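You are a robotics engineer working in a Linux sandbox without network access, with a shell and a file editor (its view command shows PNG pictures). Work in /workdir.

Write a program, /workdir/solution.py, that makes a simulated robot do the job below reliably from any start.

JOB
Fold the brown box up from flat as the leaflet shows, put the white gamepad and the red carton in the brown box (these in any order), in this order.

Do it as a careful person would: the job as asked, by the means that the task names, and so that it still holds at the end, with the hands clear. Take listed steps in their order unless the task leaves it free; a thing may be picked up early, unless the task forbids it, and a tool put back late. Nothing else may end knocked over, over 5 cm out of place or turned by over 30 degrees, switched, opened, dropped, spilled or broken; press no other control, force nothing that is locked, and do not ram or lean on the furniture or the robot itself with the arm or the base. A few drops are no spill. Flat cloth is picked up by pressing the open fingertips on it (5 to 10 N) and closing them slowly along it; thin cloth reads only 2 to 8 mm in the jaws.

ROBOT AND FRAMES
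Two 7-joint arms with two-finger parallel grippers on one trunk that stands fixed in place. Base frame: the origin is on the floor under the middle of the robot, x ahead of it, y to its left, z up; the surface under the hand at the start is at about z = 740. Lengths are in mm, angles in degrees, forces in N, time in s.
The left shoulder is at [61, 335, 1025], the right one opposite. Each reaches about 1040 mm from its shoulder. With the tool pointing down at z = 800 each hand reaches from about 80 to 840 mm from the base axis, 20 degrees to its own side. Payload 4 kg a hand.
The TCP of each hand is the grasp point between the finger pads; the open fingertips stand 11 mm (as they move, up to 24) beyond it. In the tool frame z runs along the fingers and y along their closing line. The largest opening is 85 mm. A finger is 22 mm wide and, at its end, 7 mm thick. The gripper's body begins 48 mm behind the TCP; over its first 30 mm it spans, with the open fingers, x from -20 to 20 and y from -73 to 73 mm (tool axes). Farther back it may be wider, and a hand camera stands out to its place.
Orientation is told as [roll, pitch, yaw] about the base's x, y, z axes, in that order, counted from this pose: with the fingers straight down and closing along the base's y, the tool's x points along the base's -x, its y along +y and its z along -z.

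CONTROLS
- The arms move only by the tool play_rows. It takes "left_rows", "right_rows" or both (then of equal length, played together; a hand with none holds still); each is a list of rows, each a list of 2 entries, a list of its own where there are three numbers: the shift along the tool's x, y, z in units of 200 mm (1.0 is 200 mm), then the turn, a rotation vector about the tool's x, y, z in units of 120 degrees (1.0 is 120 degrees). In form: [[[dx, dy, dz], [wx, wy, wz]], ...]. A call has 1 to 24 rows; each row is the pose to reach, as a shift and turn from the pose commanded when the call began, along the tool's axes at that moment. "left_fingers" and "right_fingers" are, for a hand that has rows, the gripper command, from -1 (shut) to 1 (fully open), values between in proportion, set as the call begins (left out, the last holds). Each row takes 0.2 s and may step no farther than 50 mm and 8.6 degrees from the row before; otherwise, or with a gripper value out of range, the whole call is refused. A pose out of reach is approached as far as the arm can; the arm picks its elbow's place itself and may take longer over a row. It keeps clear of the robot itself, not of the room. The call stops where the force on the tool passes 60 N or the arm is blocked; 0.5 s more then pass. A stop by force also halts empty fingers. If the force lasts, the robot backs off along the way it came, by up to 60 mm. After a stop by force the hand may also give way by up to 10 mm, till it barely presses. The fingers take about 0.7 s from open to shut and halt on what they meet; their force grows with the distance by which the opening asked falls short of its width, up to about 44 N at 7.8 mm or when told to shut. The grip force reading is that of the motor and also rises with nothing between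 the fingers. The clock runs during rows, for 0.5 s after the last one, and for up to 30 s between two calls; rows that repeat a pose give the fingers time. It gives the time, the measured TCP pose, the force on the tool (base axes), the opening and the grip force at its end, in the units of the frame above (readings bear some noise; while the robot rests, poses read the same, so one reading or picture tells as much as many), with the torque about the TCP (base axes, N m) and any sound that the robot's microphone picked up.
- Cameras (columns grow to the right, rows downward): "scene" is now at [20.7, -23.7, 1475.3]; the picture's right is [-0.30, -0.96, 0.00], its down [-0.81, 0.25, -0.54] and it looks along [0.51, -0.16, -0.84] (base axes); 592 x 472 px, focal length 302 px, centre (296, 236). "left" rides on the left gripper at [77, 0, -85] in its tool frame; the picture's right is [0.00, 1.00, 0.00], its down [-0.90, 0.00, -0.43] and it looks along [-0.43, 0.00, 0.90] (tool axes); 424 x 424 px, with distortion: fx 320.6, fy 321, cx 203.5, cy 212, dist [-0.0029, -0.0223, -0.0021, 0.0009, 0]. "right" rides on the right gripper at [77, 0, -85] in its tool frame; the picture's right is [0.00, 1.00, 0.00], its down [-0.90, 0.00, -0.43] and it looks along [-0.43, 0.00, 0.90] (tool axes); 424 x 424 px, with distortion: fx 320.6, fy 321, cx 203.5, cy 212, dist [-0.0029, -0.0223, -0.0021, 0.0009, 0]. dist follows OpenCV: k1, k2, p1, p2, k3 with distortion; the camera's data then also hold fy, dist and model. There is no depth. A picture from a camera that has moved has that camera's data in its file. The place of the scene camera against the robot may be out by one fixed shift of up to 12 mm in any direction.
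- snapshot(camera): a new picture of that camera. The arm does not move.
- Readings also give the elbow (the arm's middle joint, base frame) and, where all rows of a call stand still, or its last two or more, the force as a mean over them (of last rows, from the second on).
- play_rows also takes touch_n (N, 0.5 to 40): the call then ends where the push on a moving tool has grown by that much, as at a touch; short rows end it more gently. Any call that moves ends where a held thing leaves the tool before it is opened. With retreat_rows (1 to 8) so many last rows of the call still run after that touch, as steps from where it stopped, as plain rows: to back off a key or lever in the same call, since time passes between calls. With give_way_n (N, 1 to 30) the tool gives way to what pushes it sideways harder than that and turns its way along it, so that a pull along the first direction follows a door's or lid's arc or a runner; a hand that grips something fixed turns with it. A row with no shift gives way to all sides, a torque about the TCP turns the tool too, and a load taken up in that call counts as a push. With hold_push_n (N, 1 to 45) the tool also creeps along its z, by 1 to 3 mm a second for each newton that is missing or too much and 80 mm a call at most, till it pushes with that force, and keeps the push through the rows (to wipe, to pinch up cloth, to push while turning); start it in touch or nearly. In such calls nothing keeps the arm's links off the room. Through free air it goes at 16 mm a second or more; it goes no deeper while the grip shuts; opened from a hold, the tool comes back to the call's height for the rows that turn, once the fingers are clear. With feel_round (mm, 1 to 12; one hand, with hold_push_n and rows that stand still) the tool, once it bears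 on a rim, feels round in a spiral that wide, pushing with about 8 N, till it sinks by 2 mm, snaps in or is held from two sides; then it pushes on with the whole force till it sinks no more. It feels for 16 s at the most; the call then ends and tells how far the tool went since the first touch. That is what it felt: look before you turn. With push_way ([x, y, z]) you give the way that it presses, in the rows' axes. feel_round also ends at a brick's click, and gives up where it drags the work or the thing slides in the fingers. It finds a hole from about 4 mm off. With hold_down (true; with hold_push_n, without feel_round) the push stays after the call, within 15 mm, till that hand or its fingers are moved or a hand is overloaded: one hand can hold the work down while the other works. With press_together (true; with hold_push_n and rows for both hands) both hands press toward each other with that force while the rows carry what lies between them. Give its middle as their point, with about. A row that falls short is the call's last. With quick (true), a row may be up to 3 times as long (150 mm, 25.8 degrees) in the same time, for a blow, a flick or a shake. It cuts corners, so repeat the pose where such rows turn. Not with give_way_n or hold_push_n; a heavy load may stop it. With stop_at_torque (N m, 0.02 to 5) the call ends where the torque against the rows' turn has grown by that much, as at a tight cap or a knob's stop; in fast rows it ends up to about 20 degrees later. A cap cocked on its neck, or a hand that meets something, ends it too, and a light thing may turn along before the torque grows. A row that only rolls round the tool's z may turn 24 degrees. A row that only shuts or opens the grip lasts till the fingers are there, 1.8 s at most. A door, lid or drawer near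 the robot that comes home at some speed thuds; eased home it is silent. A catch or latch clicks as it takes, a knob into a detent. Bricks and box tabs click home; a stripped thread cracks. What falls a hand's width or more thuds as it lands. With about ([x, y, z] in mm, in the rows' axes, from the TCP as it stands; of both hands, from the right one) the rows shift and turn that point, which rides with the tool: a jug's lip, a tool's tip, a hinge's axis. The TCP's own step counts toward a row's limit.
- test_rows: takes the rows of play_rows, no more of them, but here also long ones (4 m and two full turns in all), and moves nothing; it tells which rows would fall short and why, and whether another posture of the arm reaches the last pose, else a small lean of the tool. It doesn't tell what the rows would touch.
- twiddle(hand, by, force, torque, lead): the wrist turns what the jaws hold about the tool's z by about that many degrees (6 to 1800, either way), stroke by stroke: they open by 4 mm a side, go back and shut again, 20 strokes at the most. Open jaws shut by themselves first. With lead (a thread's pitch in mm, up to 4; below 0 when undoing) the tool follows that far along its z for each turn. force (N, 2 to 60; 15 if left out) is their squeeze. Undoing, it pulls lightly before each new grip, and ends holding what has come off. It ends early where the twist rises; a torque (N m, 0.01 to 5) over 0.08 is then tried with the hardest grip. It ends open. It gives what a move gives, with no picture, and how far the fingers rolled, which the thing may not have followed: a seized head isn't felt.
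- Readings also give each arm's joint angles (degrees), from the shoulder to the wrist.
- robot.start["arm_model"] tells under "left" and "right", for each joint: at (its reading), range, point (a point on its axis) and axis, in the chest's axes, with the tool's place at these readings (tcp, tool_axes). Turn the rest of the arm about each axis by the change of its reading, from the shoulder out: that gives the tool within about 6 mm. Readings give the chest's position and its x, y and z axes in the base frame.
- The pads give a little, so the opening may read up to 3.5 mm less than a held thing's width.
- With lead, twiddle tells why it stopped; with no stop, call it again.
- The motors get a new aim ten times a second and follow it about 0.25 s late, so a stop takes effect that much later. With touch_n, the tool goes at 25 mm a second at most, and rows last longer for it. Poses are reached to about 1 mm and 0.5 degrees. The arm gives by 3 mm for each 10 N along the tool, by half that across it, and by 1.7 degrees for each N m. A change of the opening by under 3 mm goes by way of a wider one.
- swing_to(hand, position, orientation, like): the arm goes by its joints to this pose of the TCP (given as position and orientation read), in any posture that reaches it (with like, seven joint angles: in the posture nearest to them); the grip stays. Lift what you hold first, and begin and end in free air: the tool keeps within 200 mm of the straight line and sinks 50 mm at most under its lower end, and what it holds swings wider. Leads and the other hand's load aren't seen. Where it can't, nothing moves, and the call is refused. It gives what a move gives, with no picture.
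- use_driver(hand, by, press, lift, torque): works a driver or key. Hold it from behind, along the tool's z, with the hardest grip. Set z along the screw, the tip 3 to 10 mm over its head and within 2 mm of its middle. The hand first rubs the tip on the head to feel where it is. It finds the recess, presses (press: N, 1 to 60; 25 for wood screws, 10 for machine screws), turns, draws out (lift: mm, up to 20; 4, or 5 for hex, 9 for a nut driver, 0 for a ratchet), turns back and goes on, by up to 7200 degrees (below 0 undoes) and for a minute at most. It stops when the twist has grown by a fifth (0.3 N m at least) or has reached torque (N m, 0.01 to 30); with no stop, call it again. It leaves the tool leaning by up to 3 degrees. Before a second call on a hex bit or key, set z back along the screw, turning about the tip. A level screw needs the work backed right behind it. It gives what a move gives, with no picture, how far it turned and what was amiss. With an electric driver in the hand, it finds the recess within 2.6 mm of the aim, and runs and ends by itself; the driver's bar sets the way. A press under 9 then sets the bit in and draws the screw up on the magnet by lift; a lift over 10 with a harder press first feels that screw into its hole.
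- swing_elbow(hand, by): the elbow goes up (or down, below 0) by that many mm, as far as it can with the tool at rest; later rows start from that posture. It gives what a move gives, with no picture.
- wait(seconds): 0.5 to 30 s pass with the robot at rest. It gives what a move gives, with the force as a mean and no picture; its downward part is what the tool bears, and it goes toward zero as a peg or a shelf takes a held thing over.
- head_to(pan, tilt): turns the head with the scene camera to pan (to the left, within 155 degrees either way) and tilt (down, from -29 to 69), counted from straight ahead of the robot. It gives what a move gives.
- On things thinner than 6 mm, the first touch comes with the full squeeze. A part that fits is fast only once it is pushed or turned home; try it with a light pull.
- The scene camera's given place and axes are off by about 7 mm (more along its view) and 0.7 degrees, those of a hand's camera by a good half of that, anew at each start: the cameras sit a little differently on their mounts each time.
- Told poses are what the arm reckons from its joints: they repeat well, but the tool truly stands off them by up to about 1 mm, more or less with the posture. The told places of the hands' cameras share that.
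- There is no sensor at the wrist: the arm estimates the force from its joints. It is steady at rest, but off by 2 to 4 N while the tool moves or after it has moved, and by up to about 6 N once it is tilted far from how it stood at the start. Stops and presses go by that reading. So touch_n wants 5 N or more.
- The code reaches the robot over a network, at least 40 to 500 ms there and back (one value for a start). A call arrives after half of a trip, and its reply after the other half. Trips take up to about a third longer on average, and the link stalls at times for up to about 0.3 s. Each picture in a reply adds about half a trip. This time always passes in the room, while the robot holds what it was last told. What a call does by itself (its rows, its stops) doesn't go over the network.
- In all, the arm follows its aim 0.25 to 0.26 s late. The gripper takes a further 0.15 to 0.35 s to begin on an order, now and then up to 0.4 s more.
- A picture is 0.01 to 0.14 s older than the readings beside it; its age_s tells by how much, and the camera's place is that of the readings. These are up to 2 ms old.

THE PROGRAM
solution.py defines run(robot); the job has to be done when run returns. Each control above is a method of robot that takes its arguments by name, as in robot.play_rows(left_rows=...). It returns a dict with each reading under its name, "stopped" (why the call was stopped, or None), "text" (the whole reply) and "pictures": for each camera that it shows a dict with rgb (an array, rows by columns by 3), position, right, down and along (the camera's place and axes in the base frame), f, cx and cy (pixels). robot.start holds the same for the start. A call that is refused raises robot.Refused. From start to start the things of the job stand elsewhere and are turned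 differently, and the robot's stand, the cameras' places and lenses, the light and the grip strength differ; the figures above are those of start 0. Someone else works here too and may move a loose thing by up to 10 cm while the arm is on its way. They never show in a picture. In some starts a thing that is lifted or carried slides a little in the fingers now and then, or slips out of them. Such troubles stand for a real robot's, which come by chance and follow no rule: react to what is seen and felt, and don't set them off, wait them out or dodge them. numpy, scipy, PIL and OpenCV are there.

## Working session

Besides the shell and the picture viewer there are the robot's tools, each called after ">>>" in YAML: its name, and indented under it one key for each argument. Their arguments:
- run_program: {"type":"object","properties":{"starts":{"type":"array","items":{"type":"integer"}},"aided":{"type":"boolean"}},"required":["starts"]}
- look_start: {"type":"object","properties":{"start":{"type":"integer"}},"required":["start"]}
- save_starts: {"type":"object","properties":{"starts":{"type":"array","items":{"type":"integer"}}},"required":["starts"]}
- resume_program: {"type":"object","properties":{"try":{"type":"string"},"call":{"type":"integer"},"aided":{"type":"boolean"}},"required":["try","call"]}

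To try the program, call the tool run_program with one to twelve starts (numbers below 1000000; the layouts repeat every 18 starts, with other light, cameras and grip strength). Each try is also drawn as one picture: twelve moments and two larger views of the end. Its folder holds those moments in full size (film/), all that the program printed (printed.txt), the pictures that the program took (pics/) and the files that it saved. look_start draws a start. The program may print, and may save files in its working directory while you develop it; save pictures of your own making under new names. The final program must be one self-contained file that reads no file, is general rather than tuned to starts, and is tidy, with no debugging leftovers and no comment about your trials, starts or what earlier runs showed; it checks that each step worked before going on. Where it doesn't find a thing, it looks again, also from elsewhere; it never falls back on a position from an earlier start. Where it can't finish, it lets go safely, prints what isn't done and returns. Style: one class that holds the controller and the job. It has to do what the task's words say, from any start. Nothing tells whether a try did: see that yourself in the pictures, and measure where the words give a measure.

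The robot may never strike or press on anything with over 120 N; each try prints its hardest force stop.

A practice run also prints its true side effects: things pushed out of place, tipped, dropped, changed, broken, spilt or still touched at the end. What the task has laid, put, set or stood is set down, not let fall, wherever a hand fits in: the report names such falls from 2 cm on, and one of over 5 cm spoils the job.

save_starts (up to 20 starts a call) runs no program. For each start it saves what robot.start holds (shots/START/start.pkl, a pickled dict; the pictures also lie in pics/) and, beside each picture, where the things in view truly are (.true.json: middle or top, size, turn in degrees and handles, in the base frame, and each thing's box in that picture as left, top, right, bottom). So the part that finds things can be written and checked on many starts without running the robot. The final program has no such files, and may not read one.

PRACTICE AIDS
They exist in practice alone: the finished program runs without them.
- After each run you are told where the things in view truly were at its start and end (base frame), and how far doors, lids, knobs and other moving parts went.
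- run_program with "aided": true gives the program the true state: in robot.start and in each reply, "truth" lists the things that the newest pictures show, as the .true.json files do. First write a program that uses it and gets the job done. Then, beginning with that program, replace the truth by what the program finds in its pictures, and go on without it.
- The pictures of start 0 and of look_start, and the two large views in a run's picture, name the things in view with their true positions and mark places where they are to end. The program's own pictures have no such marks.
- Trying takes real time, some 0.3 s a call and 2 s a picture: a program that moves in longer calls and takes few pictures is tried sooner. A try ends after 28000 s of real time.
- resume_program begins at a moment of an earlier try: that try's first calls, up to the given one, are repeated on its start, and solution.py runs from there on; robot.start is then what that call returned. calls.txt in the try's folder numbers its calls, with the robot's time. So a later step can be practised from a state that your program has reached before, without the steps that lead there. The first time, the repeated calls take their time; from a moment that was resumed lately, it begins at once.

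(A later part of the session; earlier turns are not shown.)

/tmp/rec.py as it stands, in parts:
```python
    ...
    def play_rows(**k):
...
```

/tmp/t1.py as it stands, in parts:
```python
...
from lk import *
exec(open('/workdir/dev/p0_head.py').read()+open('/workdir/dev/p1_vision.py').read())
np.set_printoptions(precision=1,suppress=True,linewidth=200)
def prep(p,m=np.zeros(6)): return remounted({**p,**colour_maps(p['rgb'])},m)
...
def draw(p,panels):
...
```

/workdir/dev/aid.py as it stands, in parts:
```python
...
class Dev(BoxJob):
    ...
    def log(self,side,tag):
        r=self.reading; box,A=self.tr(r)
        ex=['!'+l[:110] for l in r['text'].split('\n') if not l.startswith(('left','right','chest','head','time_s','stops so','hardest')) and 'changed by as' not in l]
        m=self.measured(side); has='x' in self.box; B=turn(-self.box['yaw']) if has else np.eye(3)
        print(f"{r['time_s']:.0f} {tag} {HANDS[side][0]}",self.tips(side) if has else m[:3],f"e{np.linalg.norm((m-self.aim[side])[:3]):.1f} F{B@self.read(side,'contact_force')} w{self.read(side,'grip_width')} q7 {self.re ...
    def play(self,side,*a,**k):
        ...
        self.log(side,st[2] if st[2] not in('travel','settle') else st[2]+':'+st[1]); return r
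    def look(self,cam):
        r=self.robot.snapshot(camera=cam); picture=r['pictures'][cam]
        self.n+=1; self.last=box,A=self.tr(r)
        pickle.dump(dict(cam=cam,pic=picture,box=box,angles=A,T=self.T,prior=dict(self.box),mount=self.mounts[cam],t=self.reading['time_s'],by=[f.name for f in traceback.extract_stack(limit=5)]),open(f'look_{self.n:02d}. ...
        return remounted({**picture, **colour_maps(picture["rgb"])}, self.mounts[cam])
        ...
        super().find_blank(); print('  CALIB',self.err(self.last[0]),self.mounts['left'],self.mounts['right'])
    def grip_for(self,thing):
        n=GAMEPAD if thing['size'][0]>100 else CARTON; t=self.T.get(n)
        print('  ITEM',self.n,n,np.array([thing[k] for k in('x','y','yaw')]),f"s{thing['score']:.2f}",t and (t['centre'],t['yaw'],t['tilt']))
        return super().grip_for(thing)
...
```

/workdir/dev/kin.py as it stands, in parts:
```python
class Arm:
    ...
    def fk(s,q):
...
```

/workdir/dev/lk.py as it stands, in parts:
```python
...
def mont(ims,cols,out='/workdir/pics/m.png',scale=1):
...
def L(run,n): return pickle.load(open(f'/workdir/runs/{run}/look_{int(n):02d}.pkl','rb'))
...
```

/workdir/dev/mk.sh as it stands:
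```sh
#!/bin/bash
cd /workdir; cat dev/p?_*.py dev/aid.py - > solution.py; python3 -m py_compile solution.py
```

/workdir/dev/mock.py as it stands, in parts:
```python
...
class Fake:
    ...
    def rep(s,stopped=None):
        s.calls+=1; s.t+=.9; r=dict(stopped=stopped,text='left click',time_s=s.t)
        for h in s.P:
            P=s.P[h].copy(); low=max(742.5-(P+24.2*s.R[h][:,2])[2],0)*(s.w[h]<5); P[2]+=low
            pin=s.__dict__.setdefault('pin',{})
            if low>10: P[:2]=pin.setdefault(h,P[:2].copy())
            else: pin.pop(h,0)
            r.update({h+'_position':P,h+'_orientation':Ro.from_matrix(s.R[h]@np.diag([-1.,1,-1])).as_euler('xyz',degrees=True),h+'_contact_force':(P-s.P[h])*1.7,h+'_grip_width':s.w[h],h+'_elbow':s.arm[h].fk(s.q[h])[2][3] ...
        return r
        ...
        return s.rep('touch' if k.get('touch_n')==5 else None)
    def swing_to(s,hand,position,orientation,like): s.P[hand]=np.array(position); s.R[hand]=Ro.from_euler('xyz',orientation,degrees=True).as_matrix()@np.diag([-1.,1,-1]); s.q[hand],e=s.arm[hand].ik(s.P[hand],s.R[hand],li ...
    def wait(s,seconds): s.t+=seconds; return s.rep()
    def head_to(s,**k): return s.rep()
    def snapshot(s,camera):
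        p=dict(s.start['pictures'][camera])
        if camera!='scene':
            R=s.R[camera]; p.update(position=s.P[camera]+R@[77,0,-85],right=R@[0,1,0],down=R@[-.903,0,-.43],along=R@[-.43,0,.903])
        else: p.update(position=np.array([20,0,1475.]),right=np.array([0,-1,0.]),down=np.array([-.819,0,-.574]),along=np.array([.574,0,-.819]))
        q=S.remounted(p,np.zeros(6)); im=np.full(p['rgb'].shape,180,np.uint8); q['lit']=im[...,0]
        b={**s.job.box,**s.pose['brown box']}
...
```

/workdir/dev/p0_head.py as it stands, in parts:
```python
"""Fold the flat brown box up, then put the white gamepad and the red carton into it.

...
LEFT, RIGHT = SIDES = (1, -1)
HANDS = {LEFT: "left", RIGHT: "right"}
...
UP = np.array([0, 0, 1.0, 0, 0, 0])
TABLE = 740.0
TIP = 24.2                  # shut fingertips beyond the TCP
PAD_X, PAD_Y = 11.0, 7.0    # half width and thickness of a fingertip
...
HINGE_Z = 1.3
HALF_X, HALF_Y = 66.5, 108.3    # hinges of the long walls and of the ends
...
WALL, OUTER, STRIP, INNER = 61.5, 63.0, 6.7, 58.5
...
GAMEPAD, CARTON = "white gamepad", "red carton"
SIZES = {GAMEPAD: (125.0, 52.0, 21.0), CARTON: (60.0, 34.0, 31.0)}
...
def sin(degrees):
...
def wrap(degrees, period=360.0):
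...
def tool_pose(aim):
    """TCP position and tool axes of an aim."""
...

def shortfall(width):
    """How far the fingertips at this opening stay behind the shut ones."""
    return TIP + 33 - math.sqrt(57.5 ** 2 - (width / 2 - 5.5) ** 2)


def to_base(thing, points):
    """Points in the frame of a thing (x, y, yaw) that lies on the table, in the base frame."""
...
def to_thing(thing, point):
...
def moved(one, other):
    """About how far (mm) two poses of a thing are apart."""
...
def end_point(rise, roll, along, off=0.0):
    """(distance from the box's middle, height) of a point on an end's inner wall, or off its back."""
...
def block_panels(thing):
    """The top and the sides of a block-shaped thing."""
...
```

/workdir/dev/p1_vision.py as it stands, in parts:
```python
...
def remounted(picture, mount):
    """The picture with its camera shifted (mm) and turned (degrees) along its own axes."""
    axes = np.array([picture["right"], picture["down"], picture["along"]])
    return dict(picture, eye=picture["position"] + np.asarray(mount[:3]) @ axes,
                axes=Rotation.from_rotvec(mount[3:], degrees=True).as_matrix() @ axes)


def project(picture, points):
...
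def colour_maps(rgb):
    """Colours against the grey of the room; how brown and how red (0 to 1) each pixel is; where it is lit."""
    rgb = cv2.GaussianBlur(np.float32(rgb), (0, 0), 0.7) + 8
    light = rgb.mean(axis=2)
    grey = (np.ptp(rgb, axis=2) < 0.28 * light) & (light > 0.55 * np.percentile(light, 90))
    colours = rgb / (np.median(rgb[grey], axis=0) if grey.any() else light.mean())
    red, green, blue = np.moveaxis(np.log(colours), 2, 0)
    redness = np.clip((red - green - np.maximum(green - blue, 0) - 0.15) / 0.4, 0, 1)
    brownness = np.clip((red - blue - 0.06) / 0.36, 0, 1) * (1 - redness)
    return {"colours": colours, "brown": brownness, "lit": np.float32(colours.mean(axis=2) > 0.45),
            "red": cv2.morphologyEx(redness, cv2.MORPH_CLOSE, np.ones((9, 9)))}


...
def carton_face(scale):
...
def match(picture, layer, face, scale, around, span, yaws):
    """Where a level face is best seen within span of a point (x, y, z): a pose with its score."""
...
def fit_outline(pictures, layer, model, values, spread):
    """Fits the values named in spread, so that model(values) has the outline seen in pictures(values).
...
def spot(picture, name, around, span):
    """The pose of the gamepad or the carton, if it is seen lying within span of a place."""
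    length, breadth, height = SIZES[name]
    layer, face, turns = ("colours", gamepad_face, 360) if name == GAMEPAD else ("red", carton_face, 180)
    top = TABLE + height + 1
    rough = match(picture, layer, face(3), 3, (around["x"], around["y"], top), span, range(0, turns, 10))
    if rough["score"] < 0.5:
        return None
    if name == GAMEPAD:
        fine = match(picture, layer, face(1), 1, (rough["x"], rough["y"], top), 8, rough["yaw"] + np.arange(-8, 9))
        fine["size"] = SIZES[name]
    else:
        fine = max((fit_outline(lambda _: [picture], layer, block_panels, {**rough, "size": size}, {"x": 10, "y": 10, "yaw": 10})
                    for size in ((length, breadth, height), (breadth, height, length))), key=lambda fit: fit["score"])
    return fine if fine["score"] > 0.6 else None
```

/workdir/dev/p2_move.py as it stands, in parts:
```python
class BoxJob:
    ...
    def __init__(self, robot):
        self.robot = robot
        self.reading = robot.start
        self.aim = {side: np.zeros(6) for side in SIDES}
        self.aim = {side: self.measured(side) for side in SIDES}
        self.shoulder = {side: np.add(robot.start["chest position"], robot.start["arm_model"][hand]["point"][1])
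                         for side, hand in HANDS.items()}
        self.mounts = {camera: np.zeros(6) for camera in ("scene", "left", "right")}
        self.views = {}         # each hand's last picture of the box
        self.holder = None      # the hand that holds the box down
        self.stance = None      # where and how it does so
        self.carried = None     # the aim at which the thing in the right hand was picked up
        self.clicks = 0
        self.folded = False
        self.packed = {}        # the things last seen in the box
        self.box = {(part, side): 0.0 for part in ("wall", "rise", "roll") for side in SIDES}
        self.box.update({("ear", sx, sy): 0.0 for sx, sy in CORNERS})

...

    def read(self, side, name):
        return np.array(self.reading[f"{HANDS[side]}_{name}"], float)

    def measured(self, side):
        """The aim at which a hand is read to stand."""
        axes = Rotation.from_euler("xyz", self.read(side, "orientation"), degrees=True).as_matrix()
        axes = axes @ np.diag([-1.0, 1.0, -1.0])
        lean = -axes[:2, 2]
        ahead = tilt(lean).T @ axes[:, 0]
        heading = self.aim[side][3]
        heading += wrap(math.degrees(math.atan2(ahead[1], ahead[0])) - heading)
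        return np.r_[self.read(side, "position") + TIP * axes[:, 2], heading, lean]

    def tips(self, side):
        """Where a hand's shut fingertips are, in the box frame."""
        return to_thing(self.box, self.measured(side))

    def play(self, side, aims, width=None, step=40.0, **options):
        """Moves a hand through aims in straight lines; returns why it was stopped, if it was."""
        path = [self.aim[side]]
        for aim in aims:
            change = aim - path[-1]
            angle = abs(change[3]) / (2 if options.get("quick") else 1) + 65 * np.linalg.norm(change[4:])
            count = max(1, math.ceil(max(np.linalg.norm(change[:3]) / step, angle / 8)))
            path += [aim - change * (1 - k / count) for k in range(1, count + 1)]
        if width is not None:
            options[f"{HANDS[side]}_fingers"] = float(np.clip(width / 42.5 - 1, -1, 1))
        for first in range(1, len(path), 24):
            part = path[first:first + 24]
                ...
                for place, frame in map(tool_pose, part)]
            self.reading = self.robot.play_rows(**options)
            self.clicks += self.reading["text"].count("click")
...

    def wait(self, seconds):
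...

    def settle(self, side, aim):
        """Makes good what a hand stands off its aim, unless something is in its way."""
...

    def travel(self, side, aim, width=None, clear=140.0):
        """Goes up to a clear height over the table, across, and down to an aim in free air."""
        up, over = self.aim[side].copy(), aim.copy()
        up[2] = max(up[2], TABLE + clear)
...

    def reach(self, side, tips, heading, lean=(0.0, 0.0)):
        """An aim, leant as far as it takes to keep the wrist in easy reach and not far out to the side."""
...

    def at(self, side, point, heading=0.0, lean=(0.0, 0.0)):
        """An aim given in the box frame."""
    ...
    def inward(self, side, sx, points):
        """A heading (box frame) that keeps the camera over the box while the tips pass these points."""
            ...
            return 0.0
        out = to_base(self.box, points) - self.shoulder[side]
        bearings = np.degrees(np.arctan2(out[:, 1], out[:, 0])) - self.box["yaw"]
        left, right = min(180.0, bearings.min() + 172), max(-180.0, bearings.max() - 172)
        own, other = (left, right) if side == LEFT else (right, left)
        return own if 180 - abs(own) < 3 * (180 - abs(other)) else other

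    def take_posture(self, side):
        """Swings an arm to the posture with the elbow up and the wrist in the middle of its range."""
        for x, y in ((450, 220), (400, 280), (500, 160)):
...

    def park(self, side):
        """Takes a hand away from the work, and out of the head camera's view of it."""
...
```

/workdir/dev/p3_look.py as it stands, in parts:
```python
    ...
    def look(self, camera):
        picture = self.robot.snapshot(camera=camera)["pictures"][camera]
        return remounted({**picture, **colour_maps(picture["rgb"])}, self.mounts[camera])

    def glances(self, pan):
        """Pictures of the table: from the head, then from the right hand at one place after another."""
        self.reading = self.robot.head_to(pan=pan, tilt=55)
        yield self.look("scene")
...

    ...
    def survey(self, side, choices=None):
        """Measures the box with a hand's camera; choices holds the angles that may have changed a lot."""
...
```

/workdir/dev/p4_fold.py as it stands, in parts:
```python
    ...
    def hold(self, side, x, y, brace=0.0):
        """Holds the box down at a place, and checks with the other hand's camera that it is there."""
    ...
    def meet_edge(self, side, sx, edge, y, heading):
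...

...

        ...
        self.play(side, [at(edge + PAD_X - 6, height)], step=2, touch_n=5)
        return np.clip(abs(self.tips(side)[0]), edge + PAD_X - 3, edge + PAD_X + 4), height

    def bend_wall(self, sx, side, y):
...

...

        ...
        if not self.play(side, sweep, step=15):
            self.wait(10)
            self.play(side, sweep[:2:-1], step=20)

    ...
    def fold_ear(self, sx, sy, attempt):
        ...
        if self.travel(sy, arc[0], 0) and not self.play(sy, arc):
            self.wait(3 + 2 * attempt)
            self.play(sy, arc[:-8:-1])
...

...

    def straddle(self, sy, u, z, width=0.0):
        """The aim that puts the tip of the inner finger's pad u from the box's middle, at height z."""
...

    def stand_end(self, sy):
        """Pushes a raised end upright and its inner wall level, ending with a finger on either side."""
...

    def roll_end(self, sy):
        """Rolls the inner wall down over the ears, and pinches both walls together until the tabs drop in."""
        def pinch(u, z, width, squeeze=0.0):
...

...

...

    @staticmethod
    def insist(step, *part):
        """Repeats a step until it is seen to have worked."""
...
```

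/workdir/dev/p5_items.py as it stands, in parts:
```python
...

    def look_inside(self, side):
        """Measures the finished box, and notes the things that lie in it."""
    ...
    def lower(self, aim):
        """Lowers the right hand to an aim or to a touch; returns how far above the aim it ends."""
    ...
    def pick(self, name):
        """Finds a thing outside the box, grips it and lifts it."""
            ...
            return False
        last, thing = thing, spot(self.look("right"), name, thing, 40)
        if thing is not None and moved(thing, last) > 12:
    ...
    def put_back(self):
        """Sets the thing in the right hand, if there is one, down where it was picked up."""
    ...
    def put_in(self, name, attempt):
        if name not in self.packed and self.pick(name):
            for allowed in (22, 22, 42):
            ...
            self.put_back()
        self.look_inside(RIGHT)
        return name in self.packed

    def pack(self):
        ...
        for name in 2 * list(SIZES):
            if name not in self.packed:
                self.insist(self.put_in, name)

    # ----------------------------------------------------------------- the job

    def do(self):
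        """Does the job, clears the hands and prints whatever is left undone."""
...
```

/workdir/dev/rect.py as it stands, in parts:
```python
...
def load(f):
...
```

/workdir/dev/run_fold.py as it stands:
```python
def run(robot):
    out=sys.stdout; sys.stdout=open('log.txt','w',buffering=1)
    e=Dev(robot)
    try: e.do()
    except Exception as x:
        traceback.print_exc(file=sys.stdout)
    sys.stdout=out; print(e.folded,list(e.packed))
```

```bash
cd /workdir; cp /tmp/t1.py dev/t1.py; cat > /tmp/t2.py <<'E'
exec(open('/workdir/dev/t1.py').read())
ims=[]
for run,n in (('029_start30',36),('029_start30',38),('029_start25',len(glob.glob('/workdir/runs/029_start25/look*'))),('029_start27',len(glob.glob('/workdir/runs/029_start27/look*')))):
    d=L(run,n); p=prep(d['pic'],d['mount']); b=d['prior']
    rough=match(p,'red',carton_face(3),3,(b['x'],b['y'],772),110,range(0,180,10)); print(rough)
    for size in ((60,34,31),(34,31,60)):
        f=fit_outline(lambda _:[p],'red',block_panels,{**rough,'size':size},{'x':10,'y':10,'yaw':10}); print(f)
    ims+=[p['rgb'],np.uint8(np.dstack([p['red']*255,p['lit']*120,p['brown']*255]))]
mont(ims[::2]+ims[1::2],4,scale=.8)
E
python3 /tmp/t2.py
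```

```text
{'x': np.float64(543.7072045186866), 'y': np.float64(-39.12273260048971), 'yaw': 50.0, 'score': 0.35670608282089233}
{'x': np.float64(545.3520031882503), 'y': np.float64(-39.27941111340975), 'yaw': np.float64(53.328821662580694), 'score': np.float64(0.9444444444444444), 'size': (60, 34, 31)}
{'x': np.float64(548.6345496566644), 'y': np.float64(-28.40946981933103), 'yaw': np.float64(56.41680500042752), 'score': np.float64(0.4), 'size': (34, 31, 60)}
{'x': np.float64(542.1218047014158), 'y': np.float64(-37.208948422753096), 'yaw': 60.0, 'score': 0.9066579341888428}
{'x': np.float64(533.9537976130475), 'y': np.float64(-31.18315240845024), 'yaw': np.float64(55.0601559915246), 'score': np.float64(0.35714285714285715), 'size': (60, 34, 31)}
{'x': np.float64(531.4283055977455), 'y': np.float64(-37.20771522838699), 'yaw': np.float64(56.505711594477205), 'score': np.float64(0.18181818181818182), 'size': (34, 31, 60)}
{'x': np.float64(529.4172847337619), 'y': np.float64(-121.22699541779406), 'yaw': 0.0, 'score': 0.9555600881576538}
{'x': np.float64(529.3839084969197), 'y': np.float64(-125.11181313260639), 'yaw': np.float64(-1.9632018400856823), 'score': np.float64(0.9696969696969697), 'size': (60, 34, 31)}
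{'x': np.float64(540.0843140006842), 'y': np.float64(-122.48876804441211), 'yaw': np.float64(-7.466028862657382), 'score': np.float64(0.46153846153846156), 'size': (34, 31, 60)}
{'x': np.float64(681.4467217197287), 'y': np.float64(-163.26697079827662), 'yaw': 20.0, 'score': 0.8589965105056763}
{'x': np.float64(684.329690091103), 'y': np.float64(-166.5359778564064), 'yaw': np.float64(19.259208024817507), 'score': np.float64(0.9649122807017544), 'size': (60, 34, 31)}
{'x': np.float64(668.2458540116521), 'y': np.float64(-148.8881660114425), 'yaw': np.float64(13.33178936623243), 'score': np.float64(0.1391304347826087), 'size': (34, 31, 60)}
```

View /workdir/pics/m.png

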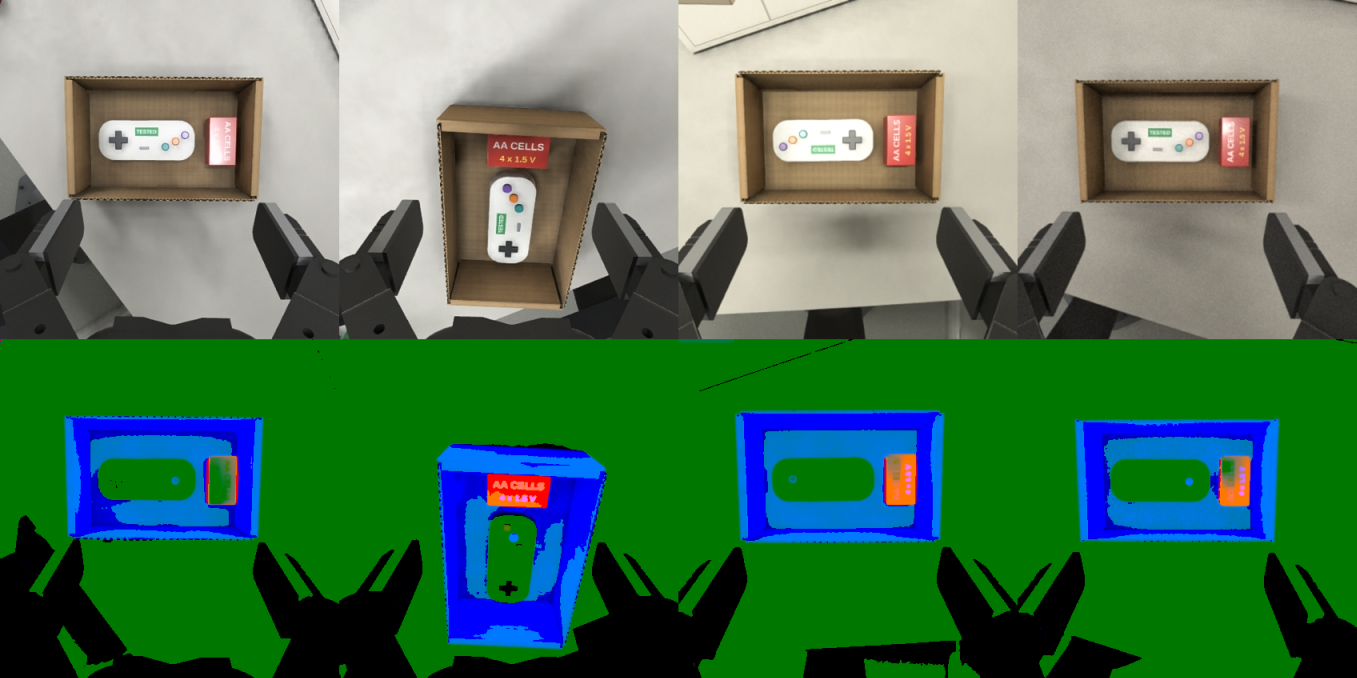

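```bash
cd /workdir; mkdir -p dev/v029; cp dev/p?_*.py dev/aid.py dev/v029/
cat > /tmp/t3.py <<'E'
exec(open('/workdir/dev/t1.py').read())
src=open('/workdir/dev/p1_vision.py').read()
C=[]
for f in sorted(glob.glob('/workdir/runs/029_*/look_*.pkl')):
    d=pickle.load(open(f,'rb')); t=d['T'].get('red carton')
    if t and ('pick' in d['by'] or 'look_inside' in d['by'] or '<genexpr>' in d['by']):
        px=project(remounted(d['pic'],d['mount']),np.array(t['centre']))
        if (px>25).all() and (px<np.array(d['pic']['rgb'].shape[1::-1])-25).all(): C.append((f[-21:-4],d,t))
print(len(C))
for off,sc in ((.15,.4),(.07,.3),(.05,.4)):
    exec(src.replace('- 0.15) / 0.4',f'- {off}) / {sc}'))
    R={}
    for n,d,t in C[::2]+[c for c in C if 'start30/look_36' in 's'+c[0] or '30/look_36' in c[0]]:
        p=prep(d['pic'],d['mount']); c=t['centre']
        r=match(p,'red',carton_face(3),3,(c[0]+10,c[1]-10,772),60,range(0,180,10))
        f=fit_outline(lambda _:[p],'red',block_panels,{**r,'size':SIZES[CARTON]},{'x':10,'y':10,'yaw':10})
        k='scene' if d['cam']=='scene' else 'inside' if 'look_inside' in d['by'] else 'near' if d['pic']['position'][2]<900 else 'hover'
        R.setdefault(k,[]).append((r['score'],f['score'],math.hypot(f['x']-c[0],f['y']-c[1]),abs(wrap(f['yaw']-t['yaw'],180))))
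    np.set_printoptions(precision=2)
    for k,v in R.items(): v=np.array(v); print(off,sc,k,len(v),'min',v.min(0)[:2],'med',np.median(v,0),'max',v.max(0)[2:])
E
time python3 /tmp/t3.py
```

```text
89
0.15 0.4 scene 25 min [0. 0.] med [ 0.86  0.98 14.73  3.34] max [86.02 35.  ]
0.15 0.4 hover 13 min [0.59 0.19] med [0.94 0.8  0.87 0.85] max [27.8  31.87]
0.15 0.4 near 4 min [0.84 0.43] med [0.86 0.49 4.03 0.39] max [4.25 0.74]
0.15 0.4 inside 4 min [0.34 0.57] med [0.36 0.61 2.8  4.13] max [3.02 6.97]
0.07 0.3 scene 25 min [0. 0.] med [ 0.78  1.   15.82  2.79] max [86.02 35.  ]
0.07 0.3 hover 13 min [0.61 0.17] med [0.94 0.9  0.9  0.62] max [28.46 30.86]
0.07 0.3 near 4 min [0.84 0.49] med [0.86 0.5  3.65 0.39] max [3.89 1.03]
0.07 0.3 inside 4 min [0.65 0.66] med [0.68 0.73 2.59 5.06] max [3.48 8.64]
0.05 0.4 scene 25 min [0. 0.] med [ 0.8   1.   15.57  3.01] max [86.02 35.  ]
0.05 0.4 hover 13 min [0.61 0.16] med [0.94 0.89 0.87 0.65] max [28.21 31.96]
0.05 0.4 near 4 min [0.84 0.47] med [0.86 0.49 3.73 0.41] max [3.97 0.96]
0.05 0.4 inside 4 min [0.66 0.62] med [0.68 0.73 2.61 5.45] max [3.58 8.7 ]
real	0m7.837s
user	0m7.546s
sys	0m0.379s
```

```bash
cd /workdir; sed -i 's|- 0.15) / 0.4, 0, 1)|- 0.06) / 0.35, 0, 1)|' dev/p1_vision.py; cat > /tmp/t4.py <<'E'
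exec(open('/tmp/t3.py').read().split("for off,sc")[0])
ims=[];seen=set()
for n,d,t in C:
    p=prep(d['pic'],d['mount']); c=t['centre']
    r=match(p,'red',carton_face(3),3,(c[0]+10,c[1]-10,772),60,range(0,180,10))
    f=fit_outline(lambda _:[p],'red',block_panels,{**r,'size':SIZES[CARTON]},{'x':10,'y':10,'yaw':10})
    k='scene' if d['cam']=='scene' else 'inside' if 'look_inside' in d['by'] else 'near' if d['pic']['position'][2]<900 else 'hover'
    e=math.hypot(f['x']-c[0],f['y']-c[1])
    if (f['score']<.75 or e>(25 if k=='scene' else 3)) and (n[:9],k) not in seen:
        seen.add((n[:9],k)); print(n,k,round(r['score'],2),round(f['score'],2),round(e,1),t['tilt'],c)
        px=project(p,np.array(c)).astype(int); h=40 if k=='scene' else 100
        for im in (draw(p,block_panels(f)),np.uint8(np.dstack([p['red']*255,p['lit']*120,p['brown']*255]))):
            ims.append(cv2.resize(cv2.getRectSubPix(im,(2*h,2*h),tuple(map(float,px))),(160,160)))
mont(ims,8)
E
python3 /tmp/t4.py
```

```text
89
9_start22/look_35 scene 0.0 0.0 86.0 0 [562.0, -404.0, 755.0]
9_start22/look_36 hover 0.95 0.96 5.2 0 [562.0, -404.0, 755.0]
9_start22/look_48 near 0.85 0.48 4.6 0 [562.0, -404.0, 755.0]
9_start25/look_35 near 0.87 0.58 3.9 0 [585.0, -379.0, 755.0]
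9_start27/look_47 near 0.81 0.57 3.9 0 [711.0, -429.0, 755.0]
9_start29/look_37 scene 0.73 0.46 14.0 0 [623.0, -443.0, 755.0]
9_start29/look_48 near 0.85 0.47 3.2 0 [623.0, -443.0, 755.0]
9_start30/look_30 hover 0.88 0.98 3.0 0 [468.0, -309.0, 755.0]
9_start30/look_35 near 0.87 0.48 3.7 0 [468.0, -309.0, 755.0]
9_start30/look_36 inside 0.67 0.68 2.7 0 [545.0, -36.0, 758.0]
9_start31/look_30 hover 0.71 0.94 3.3 0 [288.0, -321.0, 755.0]
9_start34/look_36 scene 0.0 0.0 86.0 0 [596.0, -336.0, 755.0]
```

View /workdir/pics/m.png

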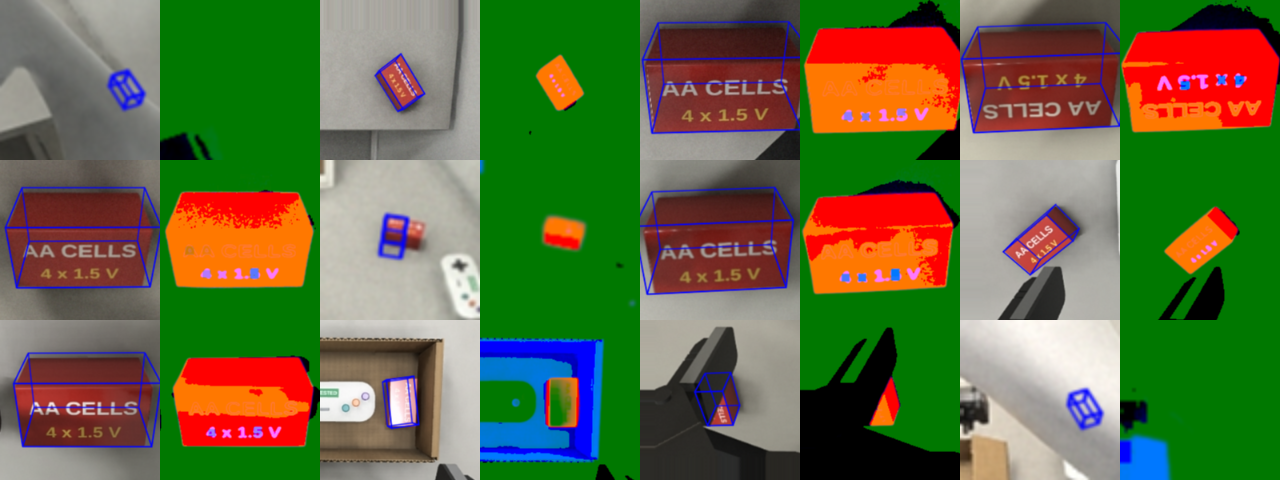

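```bash
cd /workdir; cat > /tmp/ed.py <<'E'
def sub(f,a,b):
    p='/workdir/dev/'+f; s=open(p).read(); assert s.count(a)==1,(f,s.count(a),a[:60]); open(p,'w').write(s.replace(a,b))
def between(f,a,b,new):
    p='/workdir/dev/'+f; s=open(p).read(); i=s.index(a); j=s.index(b,i+1) if b else len(s); open(p,'w').write(s[:i]+new+s[j:])
E
cp /tmp/ed.py dev/ed.py; python3 - <<'E'
exec(open('/workdir/dev/ed.py').read())
sub('p0_head.py','def shortfall(width):','''def joint_angles(arm, place, axes, ideal):
    """Joint angles near the ideal ones with which an arm's tool has this pose (in the chest's frame)."""
    points, (low, high) = np.array(arm["point"]), np.transpose(arm["range"])

    def misses(angles):
        turns = Rotation.from_rotvec(arm["axis"] * (angles - arm["at"])[:, None], degrees=True).as_matrix()
        tcp, frame = arm["tcp"], np.transpose(arm["tool_axes"])
        for point, rotation in zip(points[::-1], turns[::-1]):
            tcp, frame = point + rotation @ (tcp - point), rotation @ frame
        return np.r_[tcp - place, 300 * (frame - axes).ravel(), (angles - ideal) * [0, 0, 0.03, 0, 0.01, 0, 0]]

    low, high = low + 2, high - 2
    return least_squares(misses, np.clip(ideal, low, high), bounds=(low, high), max_nfev=40).x


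def shortfall(width):''')
between('p1_vision.py','''        fine = max((fit_outline''',None,'''        lying, on_end = {**rough, "size": SIZES[name]}, {**rough, "size": (breadth, height, length)}
        fine = max((fit_outline(lambda _: [picture], layer, block_panels, guess, {"x": 10, "y": 10, "yaw": 10})
                    for guess in (lying, {**lying, "yaw": rough["yaw"] + 90}, on_end)), key=lambda fit: fit["score"])
    return fine if rough["score"] + fine["score"] > 1.15 else None


''')
sub('p2_move.py','''    def read(self, side, name):''','''    def call(self, control, **arguments):
        """Uses one of the robot's controls; returns why it was stopped, if it was."""
        self.reading = {**self.reading, **getattr(self.robot, control)(**arguments)}
        self.clicks += self.reading["text"].count("click")
        return self.reading["stopped"]

    def read(self, side, name):''')
between('p2_move.py','''        heading = self.aim[side][3]''','''    def tips''','''        tips = self.read(side, "position") + TIP * axes[:, 2]
        heading = self.bearing(side, tips) - side * self.read(side, "joint angles")[6]
        return np.r_[tips, heading + wrap(math.degrees(math.atan2(ahead[1], ahead[0])) - heading), lean]

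    def bearing(self, side, point):
        """The direction in which a point lies from a shoulder."""
        return math.degrees(math.atan2(point[1] - self.shoulder[side][1], point[0] - self.shoulder[side][0]))

''')
between('p2_move.py','''        self.aim = {side: np.zeros(6)''','''        self.mounts''','''        self.arms = {side: robot.start["arm_model"][hand] for side, hand in HANDS.items()}
        self.chest = np.array(robot.start["chest position"], float)
        self.shoulder = {side: self.chest + self.arms[side]["point"][1] for side in SIDES}
        self.aim = {side: self.measured(side) for side in SIDES}
''')
between('p2_move.py','''            self.reading = self.robot.play_rows(**options)''','''    def settle''','''            if self.call("play_rows", **options):
                self.aim[side] = self.measured(side)
                return self.reading["stopped"]
            self.aim[side] = part[-1]
        return None

    def swing(self, side, aim):
        """Goes to an aim by the joints, ending with the elbow up: long rows would let it stray out sideways."""
        place, axes = tool_pose(aim)
        bearing = self.bearing(side, aim)
        like = joint_angles(self.arms[side], place - self.chest, axes,
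                            [-side * bearing, 30, 12, 90, 0, 60, side * (bearing - aim[3])])
        orientation = Rotation.from_matrix(axes @ np.diag([-1.0, 1.0, -1.0])).as_euler("xyz", degrees=True)
        try:
            stopped = self.call("swing_to", hand=HANDS[side], position=place.tolist(),
                                orientation=orientation.tolist(), like=like.tolist())
        except self.robot.Refused:
            return False
        self.aim[side] = self.measured(side) if stopped else aim
        return not stopped

''')
between('p2_move.py','''        up, over = self.aim[side].copy(), aim.copy()''','''    def reach''','''        up, over = (self.raised(side, end, TABLE + clear) for end in (self.aim[side], aim))
        path = [up, over, over, aim, aim]
        if np.linalg.norm((over - up)[:3]) + 3 * abs(over[3] - up[3]) > 90:
            if (width is not None or self.aim[side][2] < up[2]) and self.play(side, [up], width, quick=True):
                return False
            aside = self.reach(side, over[:3] + [0, side * 40, 60], over[3], over[4:])
            if not (self.swing(side, over) or self.swing(side, aside)):
                return False
            path = [] if np.allclose(self.aim[side], aim) else [over, aim, aim]
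        return not self.play(side, path, width, quick=True) and self.settle(side, aim)

    def raised(self, side, aim, height):
        """An aim, taken up to at least this height."""
        return aim if aim[2] >= height else self.reach(side, (aim[0], aim[1], height), aim[3], aim[4:])

''')
between('p2_move.py','''        out = to_base(self.box, points) - self.shoulder[side]''','''        own, other''','''        bearings = [self.bearing(side, point) - self.box["yaw"] for point in to_base(self.box, points)]
        left, right = min(180.0, min(bearings) + 166), max(-180.0, max(bearings) - 166)
''')
between('p2_move.py','''        """Swings an arm to the posture''','''    def park''','''        """Brings a hand over the table, with its camera to the front."""
        aims = (np.array([x, side * y, TABLE + 260, 0, 0, 0], float) for x, y in ((450, 220), (400, 280), (500, 160)))
        if not any(self.swing(side, aim) and self.settle(side, aim) for aim in aims):
            raise RuntimeError(f"the {HANDS[side]} arm can't take up its working posture")

''')
sub('p3_look.py','''        picture = self.robot.snapshot(camera=camera)["pictures"][camera]''','''        self.call("snapshot", camera=camera)
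        picture = self.reading["pictures"][camera]''')
sub('p3_look.py','self.reading = self.robot.head_to(pan=pan, tilt=55)','self.call("head_to", pan=pan, tilt=55)')
sub('p4_fold.py','self.wait(10)','self.call("wait", seconds=10)')
sub('p4_fold.py','self.wait(3 + 2 * attempt)','self.call("wait", seconds=3 + 2 * attempt)')
sub('p4_fold.py','''        return np.clip(abs(self.tips(side)[0]), edge + PAD_X - 3, edge + PAD_X + 4), height''','''        self.play(side, [at(min(abs(self.tips(side)[0]), edge + PAD_X + 4) - 5, height)] * 2)     # takes up the slack
        return abs(self.tips(side)[0]) + 0.5, height''')
between('p4_fold.py','''    def straddle(self''','''    def stand_end''','''    def straddle(self, sy, u, z, width=0.0, slant=0.0):
        """The aim that puts the inner fingertip u from the box's middle at height z, the hand slanting inward."""
        return self.at(sy, (0, sy * (u + width / 2), z - shortfall(width) + width / 2 * sin(slant)),
                       lean=(0, -sy * sin(slant)))

''')
between('p4_fold.py','''    def roll_end(self, sy):''','''    @staticmethod''','''    def pinch(self, sy, aims, width):
        """Moves the straddling fingers and sets their opening; returns the opening reached."""
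        for _ in range(2):      # card that slides in the fingers ends a call early
            if not self.play(sy, aims, width, step=6):
                break
        return self.read(sy, "grip_width")

    def roll_end(self, sy, rolls):
        """Rolls the inner wall down over the ears, until its tabs come near the base."""
        for roll in rolls:
            u, z = end_point(90, roll, 42, HINGE_Z)
            width = min(HALF_Y + 3 - u, 50)
            self.pinch(sy, [self.straddle(sy, u, z, width)] * 3, width)

    def seat_end(self, sy):
        """Pinches an end's two walls together and draws the inner one down; tells whether they closed.

        The tabs jam on the base on their way. So each pinch begins aslant and ends upright, which lifts them."""
        shut, width = self.straddle(sy, HALF_Y - 7, 32, 9), 20.0
        for _ in range(12):
            slant = min(width - 7, 8) * self.SLANT
            self.pinch(sy, [self.straddle(sy, HALF_Y - width, 32 - width * sin(slant), width + 9, slant)] * 2, width + 9)
            aslant = self.straddle(sy, HALF_Y + 3 - width, 32 - width * sin(slant), width + slant / 2, slant)
            width = self.pinch(sy, [aslant] * 3 + [(aslant + shut) / 2, shut, shut], 3)
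            if width < 10.3:
                break
        if width < 13:
            self.pinch(sy, [shut - 7 * UP] * 2, 3)
            self.pinch(sy, [shut - 8 * UP] * 2, 15)
        self.pinch(sy, [self.straddle(sy, HALF_Y - 22, 28, 40)] * 2, 40)
        return width < 13

    def lock_end(self, sy, attempt):
        """Rolls an end in, and presses on its top until the tabs are heard to click home."""
        standing = self.box["rise", sy] > 80
        if not standing:
            self.insist(self.raise_end, sy)
            for sx in SIDES:
                if attempt or self.box["wall", sx] < 84:
                    self.insist(self.square_wall, sx, sy)
        self.hold(-sy, 0, -sy * 40)
        if standing:
            ready = self.travel(sy, self.straddle(sy, HALF_Y - 40, 70, 50), 50)
        else:
            self.clicks = 0
            ready = self.stand_end(sy)
        if ready:
            self.roll_end(sy, (140, 155) if standing else (105, 120, 140, 155))
            above = self.at(sy, (0, sy * (HALF_Y - 7), OUTER + 12))
            if self.seat_end(sy) and self.travel(sy, above + 10 * UP, clear=0) and self.travel(sy, above, 0, clear=0):
                self.play(sy, [above - (21 + attempt) * UP] * 8 + [above], step=5)
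        self.box.update({("rise", sy): 90, ("roll", sy): 180})
        self.survey(sy, {("rise", sy): range(34, 91, 7), ("roll", sy): (0, 50, 105, 180)})
        return self.box["rise", sy] > 80 and self.clicks > 0

''')
E
grep -n "travel(sy, above + 10" dev/p4_fold.py
```

```text
230:            if self.seat_end(sy) and self.travel(sy, above + 10 * UP, clear=0) and self.travel(sy, above, 0, clear=0):
```

```bash
cd /workdir; python3 - <<'E'
exec(open('/workdir/dev/ed.py').read())
sub('p4_fold.py','self.travel(sy, above + 10 * UP, clear=0) and self.travel(sy, above, 0, clear=0):','not self.play(sy, [above]) and not self.play(sy, [above], 0):')
sub('p4_fold.py',' * self.SLANT','')
sub('p4_fold.py','32, 9), 20.0','32, 9), 25.0')
between('p5_items.py','''    def look_inside''','''    def grip_for''','''    def within(self, thing):
        """Tells whether a thing's middle lies between the walls of the box."""
        return (abs(to_thing(self.box, to_base(thing, (0, 0, 0)))[:2]) < (HALF_X, HALF_Y)).all()

    def look_inside(self, side, *sought):
        """Measures the finished box and notes what lies in it; looks again from aside if it misses a thing."""
        def contents(picture):
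            things = {name: spot(picture, name, self.box, 110) for name in SIZES}
            return {name: thing for name, thing in things.items() if thing and self.within(thing)}

        self.survey(side)
        sought, self.packed = {*sought, *self.packed}, contents(self.views[side])
        if sought - set(self.packed):
            self.travel(side, self.at(side, (20, side * 60, 210)))
            self.packed.update(contents(self.look(HANDS[side])))

''')
between('p5_items.py','''        for _ in range(2):
            self.travel(RIGHT, self.grip_for''','''        last, thing = thing, spot(self.look("right"), name, thing, 40)''','''        for _ in range(2):
            self.travel(RIGHT, self.raised(RIGHT, self.grip_for(thing)[0], TABLE + 145), 85)
            last, thing = thing, spot(self.look("right"), name, thing, 120)
            if thing is None or self.within(thing):
                return False
            if moved(thing, last) < 40:
                break
        grip, width = self.grip_for(thing)
        if not self.travel(RIGHT, grip + 70 * UP, width + 24) or self.lower(grip) > 6:
            return False
''')
sub('p5_items.py','''        self.look_inside(RIGHT)
        return name in self.packed''','''        self.look_inside(RIGHT, name)
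        return name in self.packed''')
sub('p5_items.py','''            if name not in self.packed:
                self.insist(self.put_in, name)''','''            try:
                if name not in self.packed:
                    self.insist(self.put_in, name)
            except RuntimeError as trouble:
                print(f"Left the {name} for now: {trouble}")
                self.put_back()''')
sub('p5_items.py','if name not in self.packed and self.pick(name):','if self.pick(name):')
sub('aid.py','''r=self.robot.snapshot(camera=cam); picture''','''self.call('snapshot',camera=cam); r=self.reading; picture''')
sub('aid.py','''    def look(self,cam):''','''    def swing(self,side,aim):
        r=super().swing(side,aim); st=[f.name for f in traceback.extract_stack(limit=4)]
        self.log(side,'swing:'+st[1]); return r
    def call(self,c,**k):
        try: r=super().call(c,**k)
        except self.robot.Refused as x: print('  REFUSED',c,str(x)[:300]); raise
        if c=='swing_to':
            d=np.array(self.reading[k['hand']+'_joint angles'])-k['like']
            if abs(d).max()>5: print('  POSTURE',np.array(k['like']),d)
        return r
    def look(self,cam):''')
sub('aid.py','''q7 {self.read(side,'joint angles')[6]:.0f} el''','''q3 {self.read(side,'joint angles')[2]:.0f} q7 {self.read(side,'joint angles')[6]:.0f} el''')
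between('mock.py','    def swing_to','    def wait','''    def swing_to(s,hand,position,orientation,like):
        a=s.arm[hand]; p0=s.P[hand]; s.P[hand]=p1=np.array(position); s.R[hand]=Ro.from_euler('xyz',orientation,degrees=True).as_matrix()@np.diag([-1.,1,-1]); like=np.array(like)
        W=[a.fk(s.q[hand]+(like-s.q[hand])*u) for u in np.linspace(0,1,11)]; P=np.array([w[0] for w in W]); d=(p1-p0)/max(np.linalg.norm(p1-p0),1e-6)
        dev=np.linalg.norm(np.cross(P-p0,d),axis=1).max(); sink=min(p0[2],p1[2])-P[:,2].min(); e=np.linalg.norm(P[-1]-p1)
        if s.t>12:
            if hand=='right': s.worst=min([s.worst]+[w[2][3][1] for w in W])
            if dev>45 or sink>15 or e>1: print('SWING',hand,round(dev),round(sink),round(e),s.q[hand].round(),like.round())
        s.q[hand]=like; s.t+=6 if s.t<12 else 3; return s.rep()
''')
sub('mock.py',"text='left click'","text='left click'")
E
dev/mk.sh < dev/run_fold.py; time python3 dev/mock.py $(seq 0 17); grep -c "SWING" /tmp/mock/log*.txt | tr '\n' ' '; grep -h "SWING" /tmp/mock/log*.txt | sort -k3 -n | tail -8;  grep -h "SWING" /tmp/mock/log*.txt | sort -k4 -n | tail -4; grep -h "SWING" /tmp/mock/log*.txt | sort -k5 -n | tail -4; grep -c SHORT /tmp/mock/log*.txt | grep -v ":0"
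```

```text
0 True {'white gamepad': [0.0, 25.0], 'red carton': [-0.0, -68.0]} 558 220 -319 Done: the box is folded up and both things lie in it.
1 True {'white gamepad': [-0.0, 25.0], 'red carton': [0.0, -68.0]} 570 225 -339 Done: the box is folded up and both things lie in it.
2 True {'white gamepad': [0.0, 24.0], 'red carton': [0.0, -69.0]} 571 225 -343 Done: the box is folded up and both things lie in it.
3 True {'white gamepad': [-0.0, 23.0], 'red carton': [0.0, -69.0]} 571 225 -318 Done: the box is folded up and both things lie in it.
4 True {'white gamepad': [0.0, 25.0], 'red carton': [0.0, -67.0]} 577 227 -336 Done: the box is folded up and both things lie in it.
5 True {'white gamepad': [-0.0, 23.0], 'red carton': [0.0, -69.0]} 569 225 -386 Done: the box is folded up and both things lie in it.
6 True {'white gamepad': [1.0, 25.0], 'red carton': [1.0, -68.0]} 570 225 -328 Done: the box is folded up and both things lie in it.
7 True {'white gamepad': [0.0, 24.0], 'red carton': [0.0, -68.0]} 571 225 -327 Done: the box is folded up and both things lie in it.
8 True {'white gamepad': [1.0, 24.0], 'red carton': [1.0, -69.0]} 558 220 -323 Done: the box is folded up and both things lie in it.
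9 True {'white gamepad': [1.0, 24.0], 'red carton': [1.0, -68.0]} 559 220 -355 Done: the box is folded up and both things lie in it.
10 True {'white gamepad': [-0.0, 24.0], 'red carton': [-1.0, -69.0]} 570 225 -351 Done: the box is folded up and both things lie in it.
11 True {'white gamepad': [-0.0, 24.0], 'red carton': [0.0, -68.0]} 559 220 -388 Done: the box is folded up and both things lie in it.
12 True {'white gamepad': [-0.0, 24.0], 'red carton': [-0.0, -69.0]} 572 225 -351 Done: the box is folded up and both things lie in it.
13 True {'white gamepad': [0.0, 23.0], 'red carton': [0.0, -71.0]} 559 220 -324 Done: the box is folded up and both things lie in it.
14 True {'white gamepad': [0.0, 24.0], 'red carton': [1.0, -67.0]} 571 225 -321 Done: the box is folded up and both things lie in it.
15 True {'white gamepad': [0.0, 24.0], 'red carton': [0.0, -69.0]} 558 220 -338 Done: the box is folded up and both things lie in it.
16 True {'white gamepad': [1.0, 24.0], 'red carton': [1.0, -68.0]} 570 225 -318 Done: the box is folded up and both things lie in it.
17 True {'white gamepad': [0.0, 23.0], 'red carton': [-0.0, -69.0]} 558 220 -319 Done: the box is folded up and both things lie in it.
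/tmp/mock/log0.txt:0 /tmp/mock/log1.txt:0 /tmp/mock/log10.txt:0 /tmp/mock/log11.txt:0 /tmp/mock/log12.txt:0 /tmp/mock/log13.txt:1 /tmp/mock/log14.txt:1 /tmp/mock/log15.txt:0 /tmp/mock/log16.txt:0 /tmp/mock/log17.txt:0 /tmp/mock/log2.txt:2 /tmp/mock/log3.txt:2 /tmp/mock/log4.txt:1 /tmp/mock/log5.txt:0 /tmp/mock/log6.txt:0 /tmp/mock/log7.txt:0 /tmp/mock/log8.txt:1 /tmp/mock/log9.txt:0 SWING right 46 0 0 [ 48.  38.  13.  68.   8.  61. -51.] [  1.  34.  12.  87.  -4.  60. -35.]
SWING right 46 0 0 [ 64.  15.  13. 106.  16.  48. -58.] [ 5. 44. 11. 67. -8. 70. 28.]
SWING right 46 0 0 [ 65.   4.  12. 119.   8.  38. -23.] [ 7. 30. 12. 93. -5. 57. 37.]
SWING right 47 0 0 [ 64.  15.  13. 106.  16.  48. -58.] [  0.  26.  12. 101.  -2.  53.  -0.]
SWING right 48 0 0 [ 67.  15.  13. 105.  16.  48. -58.] [ 4. 32. 12. 90. -3. 58. 17.]
SWING right 49 0 0 [ 61.  37.  13.  70.  13.  71. -83.] [13. 11. 12. 95. -2. 74. -0.]
SWING right 50 0 0 [ 55.  39.  13.  66.  11.  67. -68.] [13. 10. 12. 95. -2. 74. -0.]
SWING right 56 0 0 [ 61.  37.  13.  70.  13.  70. -83.] [  8.  23.  12. 106.  -2.  52.   8.]
SWING right 48 0 0 [ 67.  15.  13. 105.  16.  48. -58.] [ 4. 32. 12. 90. -3. 58. 17.]
SWING right 49 0 0 [ 61.  37.  13.  70.  13.  71. -83.] [13. 11. 12. 95. -2. 74. -0.]
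SWING right 50 0 0 [ 55.  39.  13.  66.  11.  67. -68.] [13. 10. 12. 95. -2. 74. -0.]
SWING right 56 0 0 [ 61.  37.  13.  70.  13.  70. -83.] [  8.  23.  12. 106.  -2.  52.   8.]
SWING right 48 0 0 [ 67.  15.  13. 105.  16.  48. -58.] [ 4. 32. 12. 90. -3. 58. 17.]
SWING right 49 0 0 [ 61.  37.  13.  70.  13.  71. -83.] [13. 11. 12. 95. -2. 74. -0.]
SWING right 50 0 0 [ 55.  39.  13.  66.  11.  67. -68.] [13. 10. 12. 95. -2. 74. -0.]
SWING right 56 0 0 [ 61.  37.  13.  70.  13.  70. -83.] [  8.  23.  12. 106.  -2.  52.   8.]
real	2m4.517s
user	2m8.329s
sys	0m0.796s
```

```bash
cd /workdir; awk '{for(i=1;i<=NF;i++) if($i ~ /^el-/){v=substr($i,3)+0; if(v<-345) printf "%s %s %s %s | ",$1,$2,$(i-1),$i}}' /tmp/mock/log5.txt; python3 - <<'E'
exec(open('/workdir/dev/ed.py').read())
sub('aid.py','''        try: r=super().call(c,**k)''','''        assert self.reading['time_s']<self.robot.start['time_s']+950
        try: r=super().call(c,**k)''')
E
dev/mk.sh < dev/run_fold.py
```

```text
34 swing:find_blank -63 el-384 | 34 travel:find_blank -63 el-384 | 36 travel:press -63 el-384 | 44 press 54 el-354 | 45 press 60 el-369 | 47 press 60 el-369 | 95 swing:withdraw -64 el-386 | 95 travel:withdraw -64 el-386 | 109 travel:survey -64 el-386 | 110 travel:meet_edge -64 el-386 | 149 swing:survey -64 el-386 | 149 travel:survey -64 el-386 | 165 travel:fold_ear -64 el-386 | 187 swing:survey -64 el-386 | 187 travel:survey -64 el-386 | 188 travel:fold_ear -64 el-386 | 207 travel:survey -61 el-375 | 216 travel:press -61 el-375 | 395 swing:withdraw -64 el-385 | 395 travel:withdraw -64 el-385 | 408 travel:survey -64 el-385 | 410 travel:meet_edge -64 el-385 | 436 swing:survey -64 el-386 | 436 travel:survey -64 el-386 | 447 travel:stand_end -64 el-386 | 483 travel:survey -60 el-374 | 496 travel:survey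 -60 el-374 | 
```

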